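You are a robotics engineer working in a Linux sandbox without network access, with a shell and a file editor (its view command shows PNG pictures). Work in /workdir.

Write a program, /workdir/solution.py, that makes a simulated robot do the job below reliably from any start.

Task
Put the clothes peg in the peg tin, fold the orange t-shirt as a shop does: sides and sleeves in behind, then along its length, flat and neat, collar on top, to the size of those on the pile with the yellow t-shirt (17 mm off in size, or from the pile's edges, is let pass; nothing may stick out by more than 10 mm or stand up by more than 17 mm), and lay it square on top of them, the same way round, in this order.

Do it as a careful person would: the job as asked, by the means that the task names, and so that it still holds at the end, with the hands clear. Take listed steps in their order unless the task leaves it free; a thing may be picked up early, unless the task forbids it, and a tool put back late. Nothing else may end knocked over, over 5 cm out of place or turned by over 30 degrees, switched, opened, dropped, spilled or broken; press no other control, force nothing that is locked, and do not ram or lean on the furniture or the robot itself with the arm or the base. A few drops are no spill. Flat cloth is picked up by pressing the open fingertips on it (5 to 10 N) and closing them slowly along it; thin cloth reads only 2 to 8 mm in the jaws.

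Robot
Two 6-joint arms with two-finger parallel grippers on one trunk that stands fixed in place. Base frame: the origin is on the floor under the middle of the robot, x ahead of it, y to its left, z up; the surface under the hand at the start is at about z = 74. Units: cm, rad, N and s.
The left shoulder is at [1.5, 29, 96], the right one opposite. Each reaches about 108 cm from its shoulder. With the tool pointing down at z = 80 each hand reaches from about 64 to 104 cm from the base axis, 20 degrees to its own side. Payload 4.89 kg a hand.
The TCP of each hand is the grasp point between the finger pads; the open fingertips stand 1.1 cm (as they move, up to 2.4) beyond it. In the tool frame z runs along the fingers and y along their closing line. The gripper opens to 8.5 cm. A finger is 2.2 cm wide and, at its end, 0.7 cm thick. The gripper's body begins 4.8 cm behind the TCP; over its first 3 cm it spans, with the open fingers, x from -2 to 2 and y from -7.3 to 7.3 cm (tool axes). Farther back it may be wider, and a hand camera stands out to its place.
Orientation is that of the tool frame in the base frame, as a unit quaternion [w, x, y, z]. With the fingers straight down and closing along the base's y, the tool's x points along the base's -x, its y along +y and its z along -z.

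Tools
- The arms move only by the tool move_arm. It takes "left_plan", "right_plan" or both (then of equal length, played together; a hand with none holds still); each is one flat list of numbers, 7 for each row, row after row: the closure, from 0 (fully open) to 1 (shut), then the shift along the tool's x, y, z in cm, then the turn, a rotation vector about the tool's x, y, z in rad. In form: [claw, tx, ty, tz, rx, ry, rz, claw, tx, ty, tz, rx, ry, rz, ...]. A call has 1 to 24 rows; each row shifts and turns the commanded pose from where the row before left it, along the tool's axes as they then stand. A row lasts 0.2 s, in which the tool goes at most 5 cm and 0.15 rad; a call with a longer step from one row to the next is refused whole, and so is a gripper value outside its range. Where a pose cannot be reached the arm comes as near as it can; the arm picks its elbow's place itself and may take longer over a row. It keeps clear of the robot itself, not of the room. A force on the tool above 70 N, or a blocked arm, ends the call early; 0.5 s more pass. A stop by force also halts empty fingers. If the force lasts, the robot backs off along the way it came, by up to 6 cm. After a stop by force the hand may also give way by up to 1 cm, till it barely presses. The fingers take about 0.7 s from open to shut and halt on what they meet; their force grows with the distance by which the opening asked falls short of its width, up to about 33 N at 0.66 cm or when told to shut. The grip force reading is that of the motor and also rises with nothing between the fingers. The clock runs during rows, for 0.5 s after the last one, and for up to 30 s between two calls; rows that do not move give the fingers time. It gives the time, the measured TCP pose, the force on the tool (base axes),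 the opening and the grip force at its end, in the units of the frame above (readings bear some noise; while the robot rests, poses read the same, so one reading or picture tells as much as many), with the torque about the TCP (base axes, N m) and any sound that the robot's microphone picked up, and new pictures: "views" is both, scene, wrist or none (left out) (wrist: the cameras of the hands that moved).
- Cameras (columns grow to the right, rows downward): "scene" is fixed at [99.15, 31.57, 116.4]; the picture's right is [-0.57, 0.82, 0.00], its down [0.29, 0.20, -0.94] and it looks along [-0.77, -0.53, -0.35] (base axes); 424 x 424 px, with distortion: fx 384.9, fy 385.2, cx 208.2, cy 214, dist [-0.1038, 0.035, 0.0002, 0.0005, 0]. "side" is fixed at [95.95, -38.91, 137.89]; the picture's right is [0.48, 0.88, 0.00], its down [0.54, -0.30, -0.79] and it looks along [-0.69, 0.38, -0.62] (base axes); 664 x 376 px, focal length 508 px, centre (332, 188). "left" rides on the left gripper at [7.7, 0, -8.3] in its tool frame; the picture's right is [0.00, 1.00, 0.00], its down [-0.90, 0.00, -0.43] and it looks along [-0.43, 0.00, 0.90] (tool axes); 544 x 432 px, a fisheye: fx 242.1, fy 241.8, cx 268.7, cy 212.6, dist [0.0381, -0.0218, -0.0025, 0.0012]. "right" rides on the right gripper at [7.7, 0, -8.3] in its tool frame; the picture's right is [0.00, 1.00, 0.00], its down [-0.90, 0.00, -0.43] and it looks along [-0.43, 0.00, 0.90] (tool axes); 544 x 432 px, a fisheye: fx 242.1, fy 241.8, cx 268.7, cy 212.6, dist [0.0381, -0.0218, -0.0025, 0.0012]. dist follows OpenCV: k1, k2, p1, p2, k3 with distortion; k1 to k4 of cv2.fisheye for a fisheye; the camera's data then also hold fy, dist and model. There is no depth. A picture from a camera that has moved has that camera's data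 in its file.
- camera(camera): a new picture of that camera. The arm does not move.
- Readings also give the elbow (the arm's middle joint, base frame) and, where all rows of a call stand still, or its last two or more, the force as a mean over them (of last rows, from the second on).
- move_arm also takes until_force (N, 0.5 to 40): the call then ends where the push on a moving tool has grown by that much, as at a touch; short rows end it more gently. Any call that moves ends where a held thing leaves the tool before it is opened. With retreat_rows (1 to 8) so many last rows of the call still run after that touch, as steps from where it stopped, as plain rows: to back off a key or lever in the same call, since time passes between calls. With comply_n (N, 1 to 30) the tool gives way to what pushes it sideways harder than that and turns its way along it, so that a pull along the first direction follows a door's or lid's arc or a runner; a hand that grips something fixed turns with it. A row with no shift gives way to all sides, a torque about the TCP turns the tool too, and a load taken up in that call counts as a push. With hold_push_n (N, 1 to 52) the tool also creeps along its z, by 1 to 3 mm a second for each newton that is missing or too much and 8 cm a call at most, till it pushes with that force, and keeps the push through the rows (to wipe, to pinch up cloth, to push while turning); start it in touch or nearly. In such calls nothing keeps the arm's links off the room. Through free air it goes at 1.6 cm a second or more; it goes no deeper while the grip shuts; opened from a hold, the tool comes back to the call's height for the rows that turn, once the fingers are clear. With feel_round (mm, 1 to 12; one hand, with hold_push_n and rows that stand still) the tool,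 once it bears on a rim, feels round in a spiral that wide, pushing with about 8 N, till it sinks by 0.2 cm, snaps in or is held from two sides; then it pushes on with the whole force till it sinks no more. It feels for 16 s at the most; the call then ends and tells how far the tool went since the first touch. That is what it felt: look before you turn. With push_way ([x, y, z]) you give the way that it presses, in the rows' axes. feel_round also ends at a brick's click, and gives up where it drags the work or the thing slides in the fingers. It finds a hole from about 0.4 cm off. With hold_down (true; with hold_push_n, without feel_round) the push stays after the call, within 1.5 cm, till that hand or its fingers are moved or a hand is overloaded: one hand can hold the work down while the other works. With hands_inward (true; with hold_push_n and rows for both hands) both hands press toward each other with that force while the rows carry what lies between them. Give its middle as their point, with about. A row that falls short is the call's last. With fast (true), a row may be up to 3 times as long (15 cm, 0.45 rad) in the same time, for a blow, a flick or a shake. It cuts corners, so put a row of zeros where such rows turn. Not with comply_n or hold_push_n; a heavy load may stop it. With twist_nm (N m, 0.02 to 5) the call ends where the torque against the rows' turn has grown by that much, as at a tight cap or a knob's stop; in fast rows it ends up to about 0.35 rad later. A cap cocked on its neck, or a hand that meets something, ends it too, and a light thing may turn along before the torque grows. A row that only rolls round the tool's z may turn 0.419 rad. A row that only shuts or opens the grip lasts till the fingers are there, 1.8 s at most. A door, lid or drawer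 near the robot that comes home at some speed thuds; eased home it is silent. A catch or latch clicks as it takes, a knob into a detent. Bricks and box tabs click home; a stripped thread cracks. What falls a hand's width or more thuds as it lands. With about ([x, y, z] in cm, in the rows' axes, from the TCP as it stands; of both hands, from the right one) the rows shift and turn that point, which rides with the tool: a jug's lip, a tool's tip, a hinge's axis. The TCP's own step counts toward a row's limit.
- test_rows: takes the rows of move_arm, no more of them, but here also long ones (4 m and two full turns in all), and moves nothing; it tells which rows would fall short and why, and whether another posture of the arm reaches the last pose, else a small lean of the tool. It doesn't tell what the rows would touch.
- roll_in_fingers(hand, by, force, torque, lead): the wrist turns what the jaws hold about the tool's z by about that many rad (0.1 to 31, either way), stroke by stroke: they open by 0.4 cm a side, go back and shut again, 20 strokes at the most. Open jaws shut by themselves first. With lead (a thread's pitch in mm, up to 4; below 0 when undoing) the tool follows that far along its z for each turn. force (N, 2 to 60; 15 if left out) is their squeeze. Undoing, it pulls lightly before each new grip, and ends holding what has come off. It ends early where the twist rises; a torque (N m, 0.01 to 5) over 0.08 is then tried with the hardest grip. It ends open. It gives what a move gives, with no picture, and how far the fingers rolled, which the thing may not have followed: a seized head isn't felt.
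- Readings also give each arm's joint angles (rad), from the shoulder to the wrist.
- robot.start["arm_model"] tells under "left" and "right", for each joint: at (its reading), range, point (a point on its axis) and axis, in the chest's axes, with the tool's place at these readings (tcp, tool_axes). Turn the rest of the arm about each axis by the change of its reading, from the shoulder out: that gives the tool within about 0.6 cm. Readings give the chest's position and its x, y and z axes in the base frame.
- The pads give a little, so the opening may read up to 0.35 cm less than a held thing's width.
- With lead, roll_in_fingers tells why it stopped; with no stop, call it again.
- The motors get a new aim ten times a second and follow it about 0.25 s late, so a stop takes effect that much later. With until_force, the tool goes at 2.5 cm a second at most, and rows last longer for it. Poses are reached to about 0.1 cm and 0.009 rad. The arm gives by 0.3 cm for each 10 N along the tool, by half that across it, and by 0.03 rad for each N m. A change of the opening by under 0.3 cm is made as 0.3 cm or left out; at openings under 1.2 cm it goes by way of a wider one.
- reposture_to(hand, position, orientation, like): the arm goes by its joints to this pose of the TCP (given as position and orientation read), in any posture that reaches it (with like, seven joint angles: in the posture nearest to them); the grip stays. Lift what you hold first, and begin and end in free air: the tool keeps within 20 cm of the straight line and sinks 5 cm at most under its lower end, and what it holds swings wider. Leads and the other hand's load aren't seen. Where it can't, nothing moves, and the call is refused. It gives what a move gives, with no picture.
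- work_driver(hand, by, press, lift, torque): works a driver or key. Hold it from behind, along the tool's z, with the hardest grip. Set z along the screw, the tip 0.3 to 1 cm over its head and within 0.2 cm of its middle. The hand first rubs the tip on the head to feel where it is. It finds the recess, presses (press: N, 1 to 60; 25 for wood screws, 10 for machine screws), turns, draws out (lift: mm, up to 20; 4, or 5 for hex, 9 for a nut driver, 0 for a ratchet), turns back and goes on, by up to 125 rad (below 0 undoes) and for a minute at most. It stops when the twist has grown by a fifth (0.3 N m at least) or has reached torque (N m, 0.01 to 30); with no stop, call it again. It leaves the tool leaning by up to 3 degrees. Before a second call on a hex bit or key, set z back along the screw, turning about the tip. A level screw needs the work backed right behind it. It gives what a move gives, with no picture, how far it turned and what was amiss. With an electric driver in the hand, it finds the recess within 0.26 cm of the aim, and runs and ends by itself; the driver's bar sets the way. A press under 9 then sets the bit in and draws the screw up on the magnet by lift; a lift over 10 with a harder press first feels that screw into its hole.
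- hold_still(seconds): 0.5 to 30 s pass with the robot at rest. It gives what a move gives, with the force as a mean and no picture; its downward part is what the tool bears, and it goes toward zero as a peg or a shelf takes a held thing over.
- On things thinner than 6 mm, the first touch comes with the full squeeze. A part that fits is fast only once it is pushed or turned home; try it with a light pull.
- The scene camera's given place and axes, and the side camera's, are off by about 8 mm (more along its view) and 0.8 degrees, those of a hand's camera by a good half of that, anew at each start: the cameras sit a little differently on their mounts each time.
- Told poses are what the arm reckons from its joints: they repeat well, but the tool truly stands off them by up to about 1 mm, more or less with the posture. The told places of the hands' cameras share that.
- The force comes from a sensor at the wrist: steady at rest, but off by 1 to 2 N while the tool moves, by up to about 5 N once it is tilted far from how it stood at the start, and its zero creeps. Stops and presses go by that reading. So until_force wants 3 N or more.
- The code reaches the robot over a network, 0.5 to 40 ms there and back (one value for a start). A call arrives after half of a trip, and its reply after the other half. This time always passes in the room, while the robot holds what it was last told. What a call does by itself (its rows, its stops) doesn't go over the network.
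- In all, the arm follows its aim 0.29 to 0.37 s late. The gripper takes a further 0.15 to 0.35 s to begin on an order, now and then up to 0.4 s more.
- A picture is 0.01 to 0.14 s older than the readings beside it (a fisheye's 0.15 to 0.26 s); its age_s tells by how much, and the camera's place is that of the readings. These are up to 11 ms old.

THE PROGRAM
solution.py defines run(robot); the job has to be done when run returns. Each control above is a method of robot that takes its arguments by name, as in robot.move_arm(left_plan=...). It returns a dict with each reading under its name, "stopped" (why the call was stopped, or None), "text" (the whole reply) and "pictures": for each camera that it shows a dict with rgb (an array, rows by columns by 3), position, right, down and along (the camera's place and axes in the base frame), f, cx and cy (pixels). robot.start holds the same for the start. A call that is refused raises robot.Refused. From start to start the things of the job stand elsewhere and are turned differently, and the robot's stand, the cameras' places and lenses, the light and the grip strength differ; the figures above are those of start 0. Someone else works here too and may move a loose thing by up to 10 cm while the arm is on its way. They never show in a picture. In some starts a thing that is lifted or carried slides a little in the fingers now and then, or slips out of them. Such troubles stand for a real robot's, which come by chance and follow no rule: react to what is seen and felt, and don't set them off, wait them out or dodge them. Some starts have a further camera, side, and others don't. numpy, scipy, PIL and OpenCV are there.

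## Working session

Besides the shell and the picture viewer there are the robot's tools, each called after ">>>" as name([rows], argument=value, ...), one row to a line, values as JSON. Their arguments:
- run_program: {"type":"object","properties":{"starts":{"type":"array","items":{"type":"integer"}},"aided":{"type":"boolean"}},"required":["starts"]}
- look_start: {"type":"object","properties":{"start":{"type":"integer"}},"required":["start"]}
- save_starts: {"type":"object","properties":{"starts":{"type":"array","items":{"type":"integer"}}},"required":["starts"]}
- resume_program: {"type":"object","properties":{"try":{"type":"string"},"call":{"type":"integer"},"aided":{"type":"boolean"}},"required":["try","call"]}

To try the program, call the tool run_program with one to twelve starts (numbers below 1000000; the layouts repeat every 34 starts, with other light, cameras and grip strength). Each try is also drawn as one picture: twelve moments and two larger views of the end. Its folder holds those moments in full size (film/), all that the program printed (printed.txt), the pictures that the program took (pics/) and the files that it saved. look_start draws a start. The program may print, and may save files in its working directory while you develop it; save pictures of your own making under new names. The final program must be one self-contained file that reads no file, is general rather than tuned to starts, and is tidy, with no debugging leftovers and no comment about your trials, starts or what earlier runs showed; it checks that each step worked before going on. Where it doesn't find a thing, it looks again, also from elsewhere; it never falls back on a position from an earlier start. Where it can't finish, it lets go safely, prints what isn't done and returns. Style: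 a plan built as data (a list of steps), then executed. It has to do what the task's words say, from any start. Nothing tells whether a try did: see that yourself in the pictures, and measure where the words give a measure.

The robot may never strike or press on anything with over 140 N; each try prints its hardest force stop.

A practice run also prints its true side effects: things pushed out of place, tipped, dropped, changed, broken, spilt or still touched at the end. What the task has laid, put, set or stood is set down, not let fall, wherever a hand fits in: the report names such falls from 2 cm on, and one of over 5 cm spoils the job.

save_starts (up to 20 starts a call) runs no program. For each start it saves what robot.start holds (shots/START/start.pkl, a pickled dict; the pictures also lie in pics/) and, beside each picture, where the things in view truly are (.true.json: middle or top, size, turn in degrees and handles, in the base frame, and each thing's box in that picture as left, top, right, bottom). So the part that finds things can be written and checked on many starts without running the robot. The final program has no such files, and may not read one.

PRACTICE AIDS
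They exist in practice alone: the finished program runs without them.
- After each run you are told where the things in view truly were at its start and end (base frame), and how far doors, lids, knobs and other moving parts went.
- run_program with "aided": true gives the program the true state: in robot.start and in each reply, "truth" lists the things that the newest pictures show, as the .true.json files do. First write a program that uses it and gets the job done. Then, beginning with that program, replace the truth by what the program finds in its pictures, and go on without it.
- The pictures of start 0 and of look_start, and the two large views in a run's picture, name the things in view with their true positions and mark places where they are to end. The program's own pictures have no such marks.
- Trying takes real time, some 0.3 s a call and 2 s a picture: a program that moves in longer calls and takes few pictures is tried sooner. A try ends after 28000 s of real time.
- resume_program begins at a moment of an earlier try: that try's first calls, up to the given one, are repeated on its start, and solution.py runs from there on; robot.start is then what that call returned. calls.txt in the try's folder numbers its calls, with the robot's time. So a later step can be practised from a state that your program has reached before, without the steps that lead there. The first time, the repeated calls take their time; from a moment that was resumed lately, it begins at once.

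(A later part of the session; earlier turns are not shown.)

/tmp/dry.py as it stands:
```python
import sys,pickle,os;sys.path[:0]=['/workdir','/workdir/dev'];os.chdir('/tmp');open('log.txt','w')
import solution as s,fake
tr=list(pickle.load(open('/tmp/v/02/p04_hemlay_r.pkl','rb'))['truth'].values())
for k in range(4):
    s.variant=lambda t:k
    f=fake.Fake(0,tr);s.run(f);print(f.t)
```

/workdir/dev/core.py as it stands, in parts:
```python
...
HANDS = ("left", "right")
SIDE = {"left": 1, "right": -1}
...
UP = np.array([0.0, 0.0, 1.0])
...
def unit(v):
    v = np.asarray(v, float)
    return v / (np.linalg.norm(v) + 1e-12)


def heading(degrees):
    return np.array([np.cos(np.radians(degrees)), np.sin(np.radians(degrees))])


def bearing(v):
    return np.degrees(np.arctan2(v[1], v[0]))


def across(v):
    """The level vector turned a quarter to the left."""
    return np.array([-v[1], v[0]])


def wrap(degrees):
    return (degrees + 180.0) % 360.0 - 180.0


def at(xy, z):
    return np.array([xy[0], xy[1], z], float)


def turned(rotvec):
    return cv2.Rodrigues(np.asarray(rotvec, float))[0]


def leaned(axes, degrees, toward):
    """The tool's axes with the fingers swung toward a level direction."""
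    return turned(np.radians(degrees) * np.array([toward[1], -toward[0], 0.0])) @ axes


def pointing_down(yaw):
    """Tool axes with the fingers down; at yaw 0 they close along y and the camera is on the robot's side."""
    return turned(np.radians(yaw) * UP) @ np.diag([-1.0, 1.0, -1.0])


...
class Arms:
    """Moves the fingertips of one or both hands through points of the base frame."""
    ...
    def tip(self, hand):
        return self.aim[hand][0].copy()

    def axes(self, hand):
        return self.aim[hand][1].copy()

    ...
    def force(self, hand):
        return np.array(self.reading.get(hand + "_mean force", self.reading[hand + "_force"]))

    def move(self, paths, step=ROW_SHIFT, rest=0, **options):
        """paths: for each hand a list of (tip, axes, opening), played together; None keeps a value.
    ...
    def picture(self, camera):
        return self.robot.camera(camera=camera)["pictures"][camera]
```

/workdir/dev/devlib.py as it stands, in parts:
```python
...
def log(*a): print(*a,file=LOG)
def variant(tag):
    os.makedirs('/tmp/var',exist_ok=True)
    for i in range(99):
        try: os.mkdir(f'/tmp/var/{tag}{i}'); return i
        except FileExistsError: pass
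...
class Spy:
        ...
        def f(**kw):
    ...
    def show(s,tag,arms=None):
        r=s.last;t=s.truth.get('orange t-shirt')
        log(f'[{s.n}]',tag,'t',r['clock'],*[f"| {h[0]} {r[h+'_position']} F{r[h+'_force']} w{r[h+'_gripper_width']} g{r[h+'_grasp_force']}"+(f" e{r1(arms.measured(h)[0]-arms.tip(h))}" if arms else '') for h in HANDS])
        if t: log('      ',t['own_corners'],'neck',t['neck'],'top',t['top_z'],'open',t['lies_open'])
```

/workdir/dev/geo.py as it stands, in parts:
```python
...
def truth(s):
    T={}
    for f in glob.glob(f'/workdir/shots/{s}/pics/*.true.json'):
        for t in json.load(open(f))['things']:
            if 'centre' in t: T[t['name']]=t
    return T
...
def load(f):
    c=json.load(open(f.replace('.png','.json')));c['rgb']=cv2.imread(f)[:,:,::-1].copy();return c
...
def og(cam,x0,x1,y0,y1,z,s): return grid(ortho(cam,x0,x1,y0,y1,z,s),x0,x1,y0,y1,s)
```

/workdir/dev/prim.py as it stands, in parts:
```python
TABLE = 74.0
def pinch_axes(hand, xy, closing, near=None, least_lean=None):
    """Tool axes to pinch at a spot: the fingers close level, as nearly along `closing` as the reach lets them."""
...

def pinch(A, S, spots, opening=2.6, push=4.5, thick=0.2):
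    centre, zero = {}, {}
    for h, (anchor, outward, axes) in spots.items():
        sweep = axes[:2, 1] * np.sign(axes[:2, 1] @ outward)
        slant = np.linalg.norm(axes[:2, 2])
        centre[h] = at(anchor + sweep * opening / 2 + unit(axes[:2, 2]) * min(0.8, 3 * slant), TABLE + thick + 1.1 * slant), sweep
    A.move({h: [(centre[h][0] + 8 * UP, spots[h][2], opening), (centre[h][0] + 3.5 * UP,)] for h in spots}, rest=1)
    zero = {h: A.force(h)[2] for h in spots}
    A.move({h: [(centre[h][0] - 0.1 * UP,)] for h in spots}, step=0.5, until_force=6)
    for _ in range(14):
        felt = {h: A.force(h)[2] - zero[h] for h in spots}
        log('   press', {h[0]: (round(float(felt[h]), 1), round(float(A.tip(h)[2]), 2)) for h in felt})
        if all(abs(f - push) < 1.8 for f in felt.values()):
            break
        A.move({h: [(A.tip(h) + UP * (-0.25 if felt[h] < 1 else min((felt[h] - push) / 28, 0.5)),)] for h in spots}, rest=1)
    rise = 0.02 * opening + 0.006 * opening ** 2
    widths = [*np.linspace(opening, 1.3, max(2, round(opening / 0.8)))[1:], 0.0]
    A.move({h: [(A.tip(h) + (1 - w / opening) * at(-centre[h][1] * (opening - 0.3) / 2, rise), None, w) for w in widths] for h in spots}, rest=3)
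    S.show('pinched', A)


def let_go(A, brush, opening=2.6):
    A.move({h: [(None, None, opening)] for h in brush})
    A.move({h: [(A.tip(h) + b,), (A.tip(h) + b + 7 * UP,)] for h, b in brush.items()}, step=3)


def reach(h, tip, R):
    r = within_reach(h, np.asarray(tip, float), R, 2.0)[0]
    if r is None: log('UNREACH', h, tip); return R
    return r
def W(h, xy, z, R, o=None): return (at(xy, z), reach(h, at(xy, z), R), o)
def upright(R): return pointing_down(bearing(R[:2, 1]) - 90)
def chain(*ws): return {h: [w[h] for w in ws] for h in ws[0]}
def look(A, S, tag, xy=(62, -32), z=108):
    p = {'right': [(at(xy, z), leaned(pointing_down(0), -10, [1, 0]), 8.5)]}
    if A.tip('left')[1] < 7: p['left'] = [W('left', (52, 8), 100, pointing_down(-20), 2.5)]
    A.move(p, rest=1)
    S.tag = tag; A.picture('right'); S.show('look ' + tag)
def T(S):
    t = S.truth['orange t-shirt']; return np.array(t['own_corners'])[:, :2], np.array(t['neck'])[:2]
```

View /workdir/dev/m.jpg

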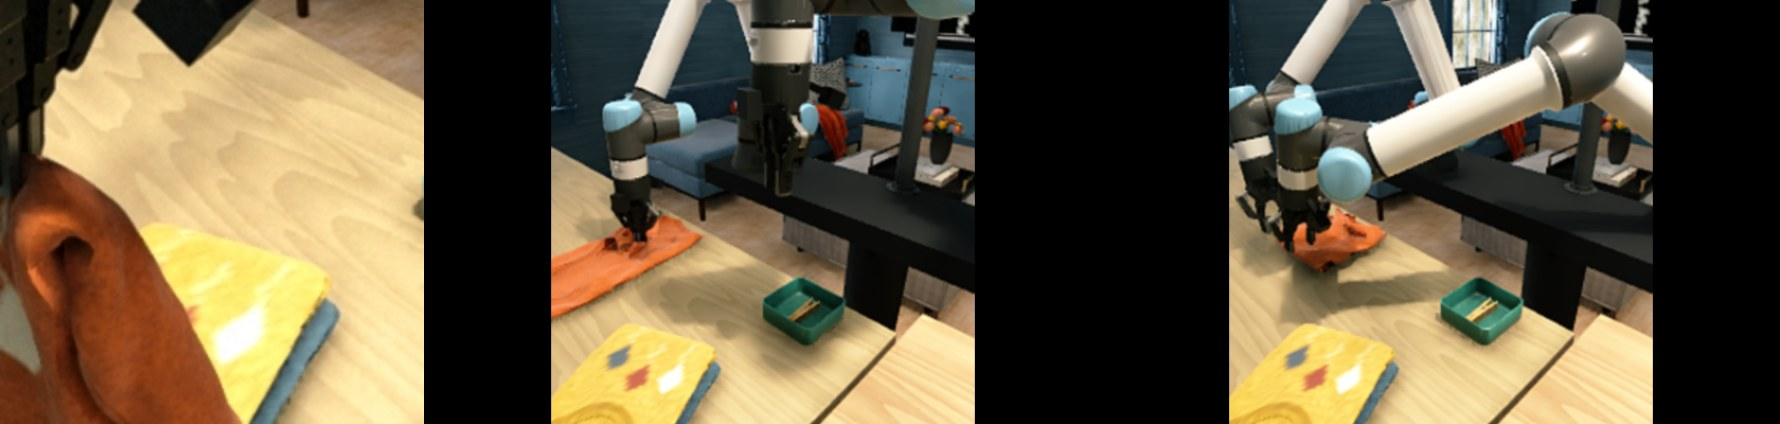

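```bash
cd /workdir; python3 - <<'E'
s=open('dev/prim.py').read()
s=s.replace("thick=0.2):","thick=0.2, ground=TABLE):").replace("TABLE + thick + 1.1","ground + thick + 1.1")
s+='''def toplook(A,S,tag,c,z=104):
    A.move({'left':[W('left',c+[-2,0],z,leaned(pointing_down(0),-10,[1,0]),8.5)],'right':[W('right',(55,-35),100,pointing_down(0))]},rest=1);S.tag=tag;A.picture('left');A.picture('side');S.show(tag);log(S.truth['orange t-shirt'])
'''
open('dev/prim.py','w').write(s)
E
cat > dev/e7.py <<'E'
def collarfold(A,S,V,c,g):
    oc,n=T(S);u=unit(n-(c-g*11));vl=-across(u);b=V['b'];sp={}
    for h in HANDS:
        p=n-u*b+SIDE[h]*vl*V['half'];sp[h]=(p,u,pinch_axes(h,p,u,None,-SIDE[h]*vl*.17))
    pinch(A,S,sp,V['w'],thick=.3)
    half=np.linalg.norm((A.tip('left')-A.tip('right'))[:2])/2+.2;m=(A.tip('left')+A.tip('right'))[:2]/2
    def P(m,d,z,tilt=0):
        return {h:W(h,m+SIDE[h]*across(d)*half,z,leaned(turned(UP*np.radians(wrap(bearing(d)-bearing(-u))))@sp[h][2],tilt,d)) for h in HANDS}
    q=c+g*(11.2-1.6-b)
    A.move(chain(P(m+(q-m)*.12,-u,81),P(m+(q-m)*.3,-u,78+V['arc']*.85),P(m+(q-m)*.55,g,78+V['arc']),P(m+(q-m)*.85,g,78+V['arc']*.6),P(q,g,80)),step=3,rest=1);S.show('folded',A)
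    let_go(A,{h:at(g*4,0) for h in HANDS},2.6)
def slide(A,S,c,g):
    vl=across(g);sp={}
    for h in HANDS:
        p=c-g*8.7+SIDE[h]*vl*6.3;sp[h]=(p,-g,pinch_axes(h,p,g,None,-SIDE[h]*vl*.17))
    pinch(A,S,sp,3.6,thick=.6,ground=78.2)
    t0={h:A.tip(h)+UP*.5 for h in HANDS}
    def P(sh,a):
        R=turned(UP*np.radians(a));return {h:(at(c+sh,0)+R@(t0[h]-at(c,0)),R@sp[h][2]) for h in HANDS}
    A.move(chain(P(0*g,0),P(-g*5,0),P(-g*5+vl*0,15),P(0*g,15)),step=1.2,rest=1);S.show('slid',A)
    let_go(A,{h:at(-g*3,0) for h in HANDS},2.6)
VAR=[dict(b=3.8,half=6.8,w=5.2,arc=11)]
def run(robot):
    k=variant('e7');V=VAR[k%1];log('variant',k,V,time.time());print('variant',k)
    S=Spy(robot);A=Arms(S);A.picture('left')
    t=S.truth['folded yellow t-shirt'];g=heading(t['yaw']+90);c=np.array(t['centre'][:2])-g*.5
    toplook(A,S,'strip',c-g*10,108)
    collarfold(A,S,V,c,g);toplook(A,S,'fold',c)
    slide(A,S,c,g);toplook(A,S,'slid',c);log(time.time())
E
cat dev/core.py dev/devlib.py dev/prim.py dev/e7.py > solution.py; sed -i "s#/tmp/v/02/p04_hemlay_r.pkl#/workdir/runs/010_start204/p03_end_l.pkl#; s/range(4)/range(1)/" /tmp/dry.py; python3 /tmp/dry.py; grep UNR /tmp/log.txt; tail -3 runs/010*/calls.txt
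```

```text
variant 0
45.39999999999998
97 183.0 s move_arm
98 183.0 s camera
99 183.1 s camera
```

>>> resume_program(try="010_start204", call=97, aided=true)

```text
start 204: the program ran to its end; ended at 223 s after 26 calls; force stops 0; side effects: none; picture: runs/012_start204/film.png
truly, at the start (base frame, cm): clothes peg middle [47.6, -8.5, 74.8], turned 168.0 degrees; peg tin top [45.9, 9.2, 74.4], turned -91.0 degrees; orange t-shirt middle [53.7, -20.2, 77.2], its own corners (two of the hem, then the upper outer ends) [[46.0, -22.1, 74.1], [53.0, -20.0, 74.1], [60.3, -29.0, 74.1], [47.0, -13.6, 74.1]], the middle of its top edge [62.4, -21.0, 74.5], 20% lying open; folded yellow t-shirt middle [76.4, 3.6, 77.1], turned -66.0 degrees; folded blue t-shirt middle [77.2, 4.3, 75.0], turned -69.0 degrees; peg tin middle [45.9, 9.2, 76.0], turned -91.0 degrees; mug middle [70.0, 38.0, 80.7], turned -70.0 degrees; kettle switch middle [84.3, 37.3, 79.8], turned to 0.0 degrees (shut 0.0, open 14.0)
truly, at the end (base frame, cm): clothes peg middle [45.9, 9.2, 75.2], turned -179.0 degrees; peg tin top [45.9, 9.2, 74.4], turned -91.0 degrees; orange t-shirt middle [74.4, 0.1, 79.2], its own corners (two of the hem, then the upper outer ends) [[78.1, 14.5, 80.2], [85.8, 6.2, 79.8], [72.3, 0.1, 79.2], [71.9, -2.5, 78.7]], the middle of its top edge [80.6, -2.8, 81.1], 31% lying open; folded yellow t-shirt middle [78.0, 5.1, 77.1], turned -61.0 degrees; folded blue t-shirt middle [77.8, 4.7, 75.0], turned -66.0 degrees; miniature television middle [73.5, -61.0, 76.7], turned -86.0 degrees; peg tin middle [45.9, 9.2, 76.0], turned -91.0 degrees; kettle switch middle [84.3, 37.3, 79.8], turned to 0.0 degrees (shut 0.0, open 14.0); kettle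 lid middle [94.0, 42.5, 97.5], turned to -0.0 degrees (shut 0.0, open 82.0); mug middle [70.0, 38.0, 80.7], turned -70.0 degrees; miniature window shade middle [81.3, -59.0, 75.4], turned -88.0 degrees
truly, parts that move: kettle switch turns from 0 (shut) to 14 (open) degrees: 0 at the start, 0 to 0 on the way, 0 at the end; kettle lid turns from 0 (shut) to 82 (open) degrees: -0 at the start, -0 to -0 on the way, -0 at the end
variant 0
```

```bash
cd /workdir; cat > dev/pv.py <<'E'
import sys;sys.path.insert(0,'/workdir/dev')
from geo import *
# pv.py dir tags... : top view from left camera + side crop
cols=[]
for t in sys.argv[1:]:
    d,t=t.split(':')
    L=lambda f:pickle.load(open(sorted(glob.glob(f'/workdir/runs/{d}*/'+f))[-1],'rb'))
    b=og(L(f'p*{t}_l*'),46,94,-23,21,78.5,10)
    c=cv2.resize(L(f'p*{t}_s*')['rgb'][196:376,340:620,::-1],(440,283),interpolation=cv2.INTER_CUBIC)
    cols.append(np.vstack([b,c]))
cv2.imwrite('/workdir/dev/m.jpg',np.hstack(cols),[1,88])
E
cat > dev/lg.sh <<'E'
for d in "$@"; do grep -v "^       \|yellow" /workdir/runs/$d*/log.txt | sed 's/F\[[^]]*\]//g; s/e\[[^]]*\]//g' | cut -c1-${W:-160}; done
E
python3 dev/pv.py 012:strip 012:fold 012:slid; sh dev/lg.sh 012
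```

```text
variant 0 {'b': 3.8, 'half': 6.8, 'w': 5.2, 'arc': 11} 1798402596.9225664
[4] strip t 184.6 | l [65.34, -0.68, 110.36]  w8.5 g0.0 | r [54.99, -34.94, 102.42]  w2.61 g0.0
{'name': 'orange t-shirt', 'centre': [67.3, -2.4, 76.8], 'corners': [[47.5, -5.2, 74.7], [55.4, -18.6, 74.7], [89.2, -0.9, 78.7], [82.3, 16.7, 78.5]], 'top_z': 
   press {'l': (-0.2, 74.39), 'r': (0.8, 74.39)}
   press {'l': (1.9, 74.14), 'r': (3.8, 74.14)}
   press {'l': (2.7, 74.05), 'r': (3.8, 74.12)}
   press {'l': (4.2, 73.98), 'r': (3.9, 74.09)}
[10] pinched t 195.2 | l [49.56, -5.07, 76.84]  w0.16 g0.0  | r [57.42, -15.83, 76.98]  w0.47 g7.9 
[11] folded t 199.5 | l [78.61, 12.06, 82.42]  w0.0 g30.3  | r [84.18, -0.61, 82.41]  w0.43 g6.6 
TXT 13 right hand out of reach, approached as far as the arm can: row 3 (row 3: joint 3 at its end (1 is at the shoulder); short by 2.4 cm and 0.0 rad)
[16] fold t 205.6 | l [74.26, 3.42, 106.43]  w8.5 g0.1 | r [54.87, -34.83, 102.5]  w2.65 g0.0
{'name': 'orange t-shirt', 'centre': [74.7, 0.9, 79.6], 'corners': [[62.2, 6.4, 79.4], [73.2, -11.0, 80.6], [89.2, -1.2, 78.1], [82.1, 16.8, 78.0]], 'top_z': 83
   press {'l': (2.1, 78.89), 'r': (2.2, 78.89)}
   press {'l': (3.1, 78.81), 'r': (2.7, 78.81)}
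[20] pinched t 214.1 | l [65.34, 5.37, 81.49]  w0.59 g20.3  | r [70.42, -5.77, 81.48]  w0.23 g37.1 
[21] slid t 217.8 | l [65.27, 2.64, 81.89]  w0.59 g20.0  | r [72.98, -6.87, 81.91]  w0.23 g36.8 
[26] slid t 223.0 | l [74.38, 3.45, 106.49]  w8.5 g0.1 | r [54.94, -34.77, 102.49]  w2.65 g0.0
{'name': 'orange t-shirt', 'centre': [74.4, 0.1, 79.2], 'corners': [[61.8, 2.3, 78.8], [75.4, -12.2, 78.8], [89.8, 2.2, 78.5], [76.5, 17.2, 77.3]], 'top_z': 83.
1798402850.5123343
```

View /workdir/dev/m.jpg

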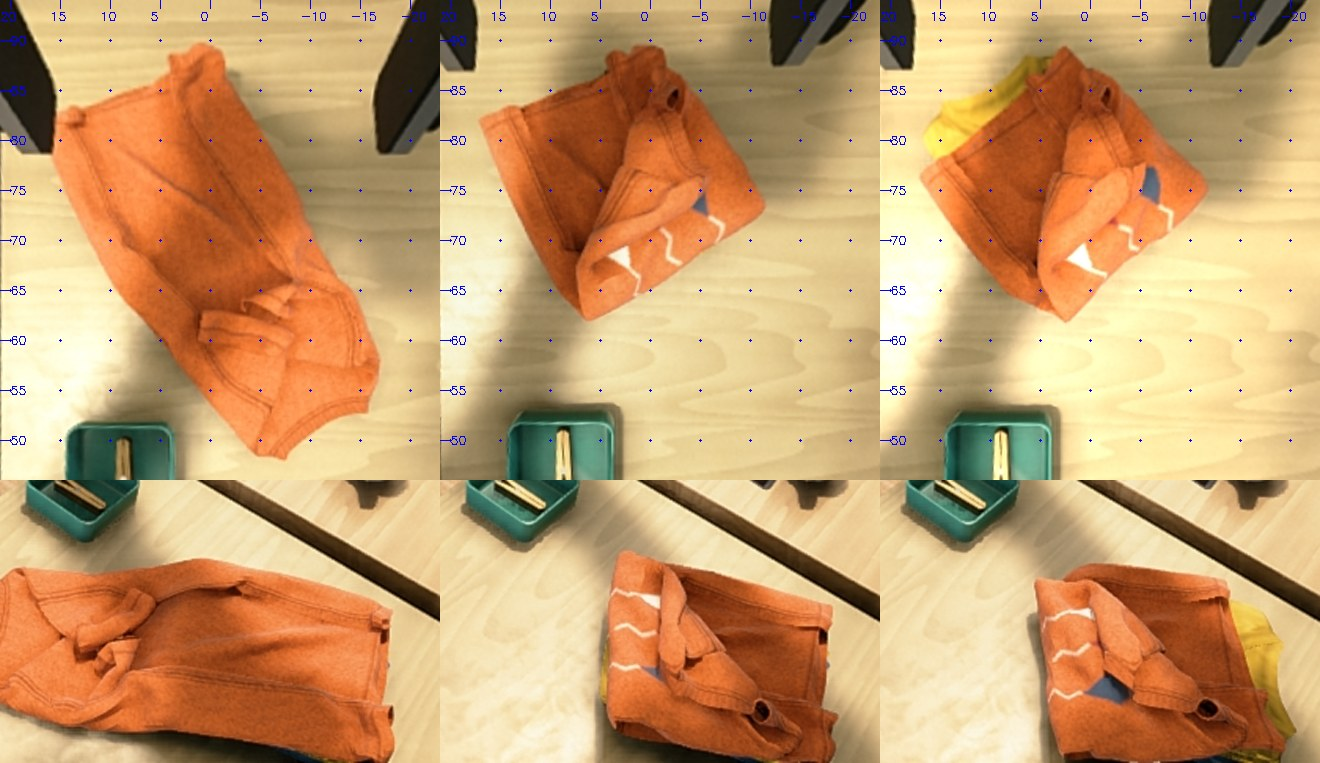

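```bash
cd /workdir; python3 - <<'E'
s=open('dev/e7.py').read()
s=s.replace("p=n-u*b+SIDE[h]*vl*V['half'];","p=np.array({'left':(51.6,-5.0),'right':(57.3,-13.6)}[h]);").replace("-SIDE[h]*vl*.17))\n    pinch(A,S,sp,V['w']","-SIDE[h]*vl*.25))\n    pinch(A,S,sp,V['w']")
s=s.replace("    toplook(A,S,'strip',c-g*10,108)\n","").replace("slide(A,S,c,g);toplook(A,S,'slid',c);","").replace("w=5.2","w=4.4")
open('dev/e7.py','w').write(s)
E
cat dev/core.py dev/devlib.py dev/prim.py dev/e7.py > solution.py;python3 /tmp/dry.py
```

```text
variant 0
16.799999999999997
```

>>> resume_program(try="010_start204", call=97, aided=true)

```text
start 204: the program ran to its end; ended at 204 s after 11 calls; force stops 0; side effects: none; picture: runs/013_start204/film.png
truly, at the start (base frame, cm): clothes peg middle [47.6, -8.5, 74.8], turned 168.0 degrees; peg tin top [45.9, 9.2, 74.4], turned -91.0 degrees; orange t-shirt middle [53.7, -20.2, 77.2], its own corners (two of the hem, then the upper outer ends) [[46.0, -22.1, 74.1], [53.0, -20.0, 74.1], [60.3, -29.0, 74.1], [47.0, -13.6, 74.1]], the middle of its top edge [62.4, -21.0, 74.5], 20% lying open; folded yellow t-shirt middle [76.4, 3.6, 77.1], turned -66.0 degrees; folded blue t-shirt middle [77.2, 4.3, 75.0], turned -69.0 degrees; peg tin middle [45.9, 9.2, 76.0], turned -91.0 degrees; mug middle [70.0, 38.0, 80.7], turned -70.0 degrees; kettle switch middle [84.3, 37.3, 79.8], turned to 0.0 degrees (shut 0.0, open 14.0)
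truly, at the end (base frame, cm): clothes peg middle [45.9, 9.2, 75.2], turned -179.0 degrees; peg tin top [45.9, 9.2, 74.4], turned -91.0 degrees; orange t-shirt middle [75.1, 2.2, 79.5], its own corners (two of the hem, then the upper outer ends) [[82.0, 13.1, 81.0], [87.6, 4.5, 80.3], [74.1, 2.8, 79.6], [72.9, -0.8, 79.3]], the middle of its top edge [81.3, 5.6, 79.9], 31% lying open; folded yellow t-shirt middle [76.5, 3.6, 77.1], turned -66.0 degrees; folded blue t-shirt middle [77.2, 4.3, 75.0], turned -69.0 degrees; miniature television middle [73.5, -61.0, 76.7], turned -86.0 degrees; peg tin middle [45.9, 9.2, 76.0], turned -91.0 degrees; kettle switch middle [84.3, 37.3, 79.8], turned to 0.0 degrees (shut 0.0, open 14.0); miniature window shade middle [81.3, -59.0, 75.4], turned -88.0 degrees; mug middle [70.0, 38.0, 80.7], turned -70.0 degrees; kettle lid middle [94.0, 42.5, 97.5], turned to -0.0 degrees (shut 0.0, open 82.0)
truly, parts that move: kettle switch turns from 0 (shut) to 14 (open) degrees: 0 at the start, 0 to 0 on the way, 0 at the end; kettle lid turns from 0 (shut) to 82 (open) degrees: -0 at the start, -0 to -0 on the way, -0 at the end
variant 1
```

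```bash
cd /workdir; python3 dev/pv.py 013:fold; W=330 sh dev/lg.sh 013
```

```text
variant 1 {'b': 3.8, 'half': 6.8, 'w': 4.4, 'arc': 11} 1798402924.9938395
   press {'l': (0.4, 74.48), 'r': (0.9, 74.48)}
   press {'l': (3.3, 74.23), 'r': (2.9, 74.23)}
[5] pinched t 193.1 | l [51.64, -5.27, 76.91]  w0.27 g7.2  | r [57.13, -13.64, 76.96]  w0.2 g37.0 
[6] folded t 197.4 | l [79.28, 10.52, 82.35]  w0.27 g7.0  | r [83.48, 0.92, 82.34]  w0.2 g36.4 
TXT 8 right hand out of reach, approached as far as the arm can: row 3 (row 3: joint 3 at its end (1 is at the shoulder); short by 1.2 cm and 0.0 rad)
[11] fold t 203.4 | l [74.3, 3.45, 106.41]  w8.5 g0.0 | r [55.18, -35.07, 102.49]  w2.61 g0.1
{'name': 'orange t-shirt', 'centre': [75.1, 2.2, 79.5], 'corners': [[63.1, 7.4, 79.0], [73.1, -10.7, 79.1], [89.2, -1.1, 78.3], [82.3, 16.8, 78.4]], 'top_z': 83.1, 'own_corners': [[82.0, 13.1, 81.0], [87.6, 4.5, 80.3], [74.1, 2.8, 79.6], [72.9, -0.8, 79.3]], 'lies_open': 0.31, 'neck': [81.3, 5.6, 79.9]}
1798403024.4231465
```

View /workdir/dev/m.jpg

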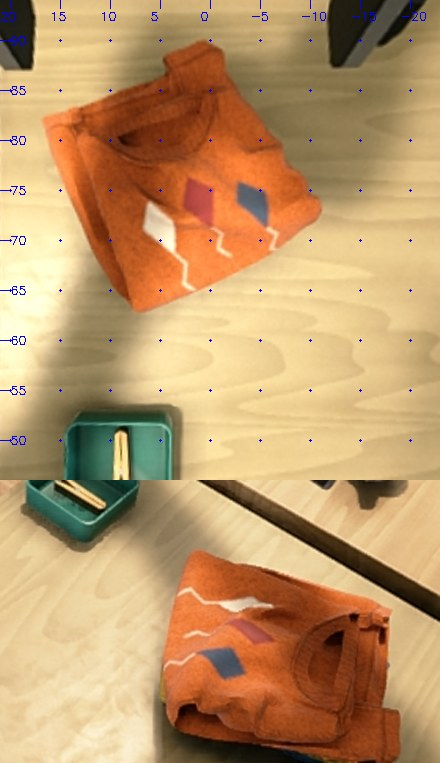

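```bash
cd /workdir; python3 - <<'E'
s=open('dev/prim.py').read()
a=s.index("    for _ in range(4):\n        weak") if "weak" in s else None
s=s.replace("""    A.move({h: [(A.tip(h) + b,), (A.tip(h) + b + 7 * UP,)] for h, b in brush.items()}, step=3)
""","""    ends = {h: A.tip(h) + b for h, b in brush.items()}
    A.move({h: [(e, reach(h, e, A.axes(h))), (e + 7 * UP, reach(h, e + 7 * UP, A.axes(h)))] for h, e in ends.items()}, step=3)
""")
s+='''def tauten(A,S,most,pull=1.2):
    d=unit(A.tip('left')-A.tip('right'));f=lambda:(A.force('right')-A.force('left'))@d/2
    A.move({h:[(None,)] for h in HANDS},rest=1);f0=f();out=[]
    for _ in range(int(most/.5)):
        A.move({h:[(A.tip(h)+SIDE[h]*d*.25,)] for h in HANDS},rest=2);out.append(round(float(f()-f0),1))
        if out[-1]>pull: break
    half=np.linalg.norm(A.tip('left')-A.tip('right'))/2;log('   taut',round(half,2),out);return half
def pair(A,mid,dirn,half,z,Rs,tilt=0,toward=(1,0)):
    return {h:W(h,np.asarray(mid)+SIDE[h]*half*np.asarray(dirn),z,leaned(Rs[h],tilt,toward)) for h in HANDS}
'''
open('dev/prim.py','w').write(s)
E
cat > dev/e8.py <<'E'
def peg(A,S):
    t=S.truth['clothes peg'];p=np.array(t['centre'][:2]);y=(t['yaw']+90)%180-90;R=pointing_down(y);q=np.array(S.truth['peg tin']['centre'][:2])
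    A.move({'left':[(at(p,90),R,4.),(at(p,79),),(at(p,74.3),)],'right':[(at((58,-40),100),pointing_down(-30),4.3),(None,),(None,)]})
    A.move({'left':[(None,None,0.)]});S.show('peg',A)
    A.move({'left':[(at(p,82),),(at(q,82),pointing_down(0)),(at(q,76),),(at(q,74.85),)]},rest=1)
    A.move({'left':[(None,None,3.5)]});A.move({'left':[(at(q,84),),(at(q,100),pointing_down(-45))]})
def spread(A,S,V):
    t=S.truth['orange t-shirt'];oc=np.array(t['own_corners'])[:,:2];ang=bearing(oc[2]-oc[0])+26
    g=oc[2]+across(heading(ang))*.5;R=pointing_down(ang-30);d=-R[:2,1]
    pinch(A,S,{'right':(g-d*2.1,d,R)},4.2)
    R=pointing_down(-90);x=52
    A.move({'right':[(at(g,98),),W('right',(x,-14),124,R)]},rest=3)
    A.move({'right':[W('right',(x,-14),117,R),W('right',(x,-57),77.5,R)],'left':[W('left',(54,8),100,pointing_down(-45)),W('left',(x+3,-8),104,leaned(R,-10,[0,-1]),8.5)]},rest=1)
    S.tag='line';A.picture('left');S.show('line',A)
    oc,n=T(S);d=np.array([1.,0])
    pinch(A,S,{'left':(oc[3]+[0,-1]-d*2.1,d,R)},4.2)
    Rs={h:R for h in HANDS};Y=(0,1);x0=V['x0']
    A.move(chain({'left':W('left',oc[3],96,R),'right':W('right',(x,-48),96,R)},pair(A,(x0+4,-32),Y,19.5,112,Rs),pair(A,(x0,-32),Y,19.5,112,Rs)))
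    half=tauten(A,S,5)-.15
    first=[pair(A,(x0,-32),Y,half,104,Rs),pair(A,(46,-32),Y,half,100,Rs)] if x0<35 else [pair(A,(x0+8,-32),Y,half,106,Rs)]
    A.move(chain(*first,pair(A,(71.5,-32),Y,half,75.5,Rs)))
    let_go(A,{h:np.zeros(3) for h in HANDS},4.2);look(A,S,'cufflay')
def hemlay(A,S,V):
    oc,n=T(S);a,b=(oc[0],oc[1]) if oc[0][1]>oc[1][1] else (oc[1],oc[0])
    v=unit(a-b);u=-across(v);c={'left':a,'right':b};sp={};Rs={}
    for h in HANDS:
        Rs[h]=pointing_down(bearing(u)-90*SIDE[h]);sp[h]=(c[h]+u*2.2-SIDE[h]*v*1.4,-u,Rs[h])
    pinch(A,S,sp,3.2)
    half=np.linalg.norm((A.tip('left')-A.tip('right'))[:2])/2;m=(A.tip('left')+A.tip('right'))[:2]/2;Y=(0,1)
    R2={h:pointing_down(-90*SIDE[h]) for h in HANDS}
    A.move(chain(pair(A,m+u*4,v,half,82,Rs),pair(A,(52,-32),Y,half,105,R2),pair(A,(42,-32),Y,half,119.5,R2),pair(A,(37,-32),Y,half,119.5,R2)))
    half=tauten(A,S,6)-.15
    A.move(chain(pair(A,(44,-32),Y,half,113,R2),pair(A,(75,-32),Y,half,80,R2),pair(A,(80.5,-32),Y,half,74.7,R2)),rest=1);S.show('down',A)
    let_go(A,{h:np.array([3.,0,0]) for h in HANDS});look(A,S,'hemlay')
def flaps(A,S,V):
    h='right'
    def fold(p,side,out,along,w=2.8):
        a=n+u*-42.6+side*v*V['hh'];e=unit(n+u*-14+side*v*9.0-a)
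        foot=a+e*((p-a)@e);d=np.linalg.norm(p-foot);q=2*foot-p+side*v*.3+u*along
        R=pinch_axes(h,p,out,A.axes(h));pinch(A,S,{h:(p,out,R)},w)
        R0=upright(R);R1=pointing_down(2*bearing(e)-bearing(R0[:2,1])+90)
        pts=[W(h,(p+q)/2+(p-q)/2*np.cos(a),74.6+.7*d*np.sin(a),R0 if k<2 else R1) for k,a in enumerate(np.radians([35,65,95,125,155]))]
        pts.append(W(h,q,75.0,R1))
        A.move({h:pts},step=3,rest=1);let_go(A,{h:at(-side*v*2.5,0)})
    for side in(1,-1):
        oc,n=T(S);hem=(oc[0]+oc[1])/2
        if side==1: u=unit(n-hem);v=across(u)
        corner=max(oc[:2],key=lambda c:(c-n)@v*side)
        fold(corner+u*1.6-side*v*2.0,side,side*v,-.2)
        oc,_=T(S);cuff=max(oc[2:],key=lambda c:(c-n)@v*side)
        cd=unit(-u*7.8-side*v*3);co=unit(side*v*7.8-u*3)
        fold(cuff+cd*3.2-co*2.0,side,co,.6)
    look(A,S,'flap')
    return n,u,v
def hemfold(A,S,V,n,u,v):
    oc,n=T(S);s=np.mean([(c-n)@u for c in oc[:2]]);vl=v*np.sign(v[1]);b=V['b2'];half=V['hh']-2.2;sp={}
    lean=12 if half>6 else 20
    for h in HANDS:
        p=n+u*(s+b)+SIDE[h]*vl*half;sp[h]=(p,-u,pinch_axes(h,p,u,None,-SIDE[h]*vl*np.sin(np.radians(lean-1))))
    pinch(A,S,sp,b+1.2,thick=.3)
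    m=np.mean([A.tip(h)[:2] for h in HANDS],0);off={h:A.tip(h)[:2]-m+SIDE[h]*vl*.2 for h in HANDS}
    q=n+u*(V['ht']-b);d=np.linalg.norm(q-m)/2;Rs={h:leaned(upright(sp[h][2]),lean,-SIDE[h]*vl) for h in HANDS}
    P=lambda c,z:{h:W(h,c+off[h],z,Rs[h]) for h in HANDS}
    A.move(chain(*[P((m+q)/2+(m-q)/2*np.cos(a),75.5+.6*d*np.sin(a)) for a in np.radians([30,60,90,120,150])],P(q,75.8)),step=3.5,rest=1);S.show('hemfold',A)
    let_go(A,{h:at(u*2.5,0) for h in HANDS});look(A,S,'stack',(56,-32),100)
    return n+u*((s+V['ht'])/2+.9)
def transfer(A,S,V,f,u,v):
    t=S.truth['folded yellow t-shirt'];g=heading(t['yaw']+90);c=np.array(t['centre'][:2])-g*.3;vl=v*np.sign(v[1]);b=V['b3'];sp={}
    for h in HANDS:
        p=f+u*b+SIDE[h]*vl*6.5;sp[h]=(p,-u,pinch_axes(h,p,u,None,-SIDE[h]*vl*.17))
    pinch(A,S,sp,b+1.5,thick=.4)
    half=np.linalg.norm((A.tip('left')-A.tip('right'))[:2])/2+.15
    def P(m,d,z):
        return {h:W(h,m+SIDE[h]*across(d)*half,z,leaned(turned(UP*np.radians(wrap(bearing(d)-bearing(-u))))@upright(sp[h][2]),12,-SIDE[h]*across(d))) for h in HANDS}
    down=[P(c+g*9,g,97),P(c-g*(8-b),g,82),P(c-g*(11.2-b),g,79.3)]
    if V['drag']:
        A.move(chain(P(f-u*3+vl*2,-u,81),P(f-u*8+vl*14,unit(g-u),90),P(c+g*2-across(g)*6,g,96)),step=4.5);S.show('drag',A)
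        A.move(chain(P(c+g*12,g,100),*down),step=4,rest=1)
    else:
        A.move(chain(P(f+u*5,-u,81),P(f+u*14,-u,92),P(f+u*17,-u,96)),step=3);S.show('up',A)
        A.move(chain(P(f+u*15,-u,101)),step=4.5);S.show('free',A)
        A.move(chain(P(c+g*12,g,101.5)),step=4);S.tag='carry';A.picture('scene');S.show('over',A)
        A.move(chain(*down),step=3,rest=1)
    S.show('laid',A)
    let_go(A,{h:at(-g*3.5,.3) for h in HANDS},2.6);toplook(A,S,'end',c)
VAR=[dict(hh=hh,drag=dr,b2=[2.,1.3][k],ht=[-1.5,-2.5][k],b3=[2.5,3.5][k],x0=[38,33][(k+dr)%2]) for hh in(9,7.7,6.5) for dr in(0,1) for k in(0,1)]
def run(robot):
    k=variant('e8');V=VAR[k];log('variant',k,V,time.time());print('variant',k)
    S=Spy(robot);A=Arms(S)
    peg(A,S);spread(A,S,V);hemlay(A,S,V);n,u,v=flaps(A,S,V);f=hemfold(A,S,V,n,u,v);transfer(A,S,V,f,u,v);log(time.time())
E
cat dev/core.py dev/devlib.py dev/prim.py dev/e8.py > solution.py; sed -i "s#/workdir/runs/010_start204/p03_end_l.pkl#/tmp/v/02/p04_hemlay_r.pkl#; s/range(1)/range(12)/" /tmp/dry.py; python3 /tmp/dry.py | tr '\n' ' '; grep UNR /tmp/log.txt | head -3; sed -n '/^def pinch(/,/^def let_go/p' dev/prim.py | tail -8
```

```text
variant 0 173.69999999999993 variant 1 173.89999999999995 variant 2 170.29999999999995 variant 3 169.89999999999995 variant 4 174.79999999999993 variant 5 173.79999999999995 variant 6 171.39999999999995 variant 7 169.79999999999995 variant 8 175.79999999999993 variant 9 175.99999999999994 variant 10 172.39999999999995 variant 11 171.99999999999994         A.move({h: [(A.tip(h) + UP * (-0.25 if felt[h] < 1 else min((felt[h] - push) / 28, 0.5)),)] for h in spots}, rest=1)
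    rise = 0.02 * opening + 0.006 * opening ** 2
    widths = [*np.linspace(opening, 1.3, max(2, round(opening / 0.8)))[1:], 0.0]
    A.move({h: [(A.tip(h) + (1 - w / opening) * at(-centre[h][1] * (opening - 0.3) / 2, rise), None, w) for w in widths] for h in spots}, rest=3)
    S.show('pinched', A)


def let_go(A, brush, opening=2.6):
```

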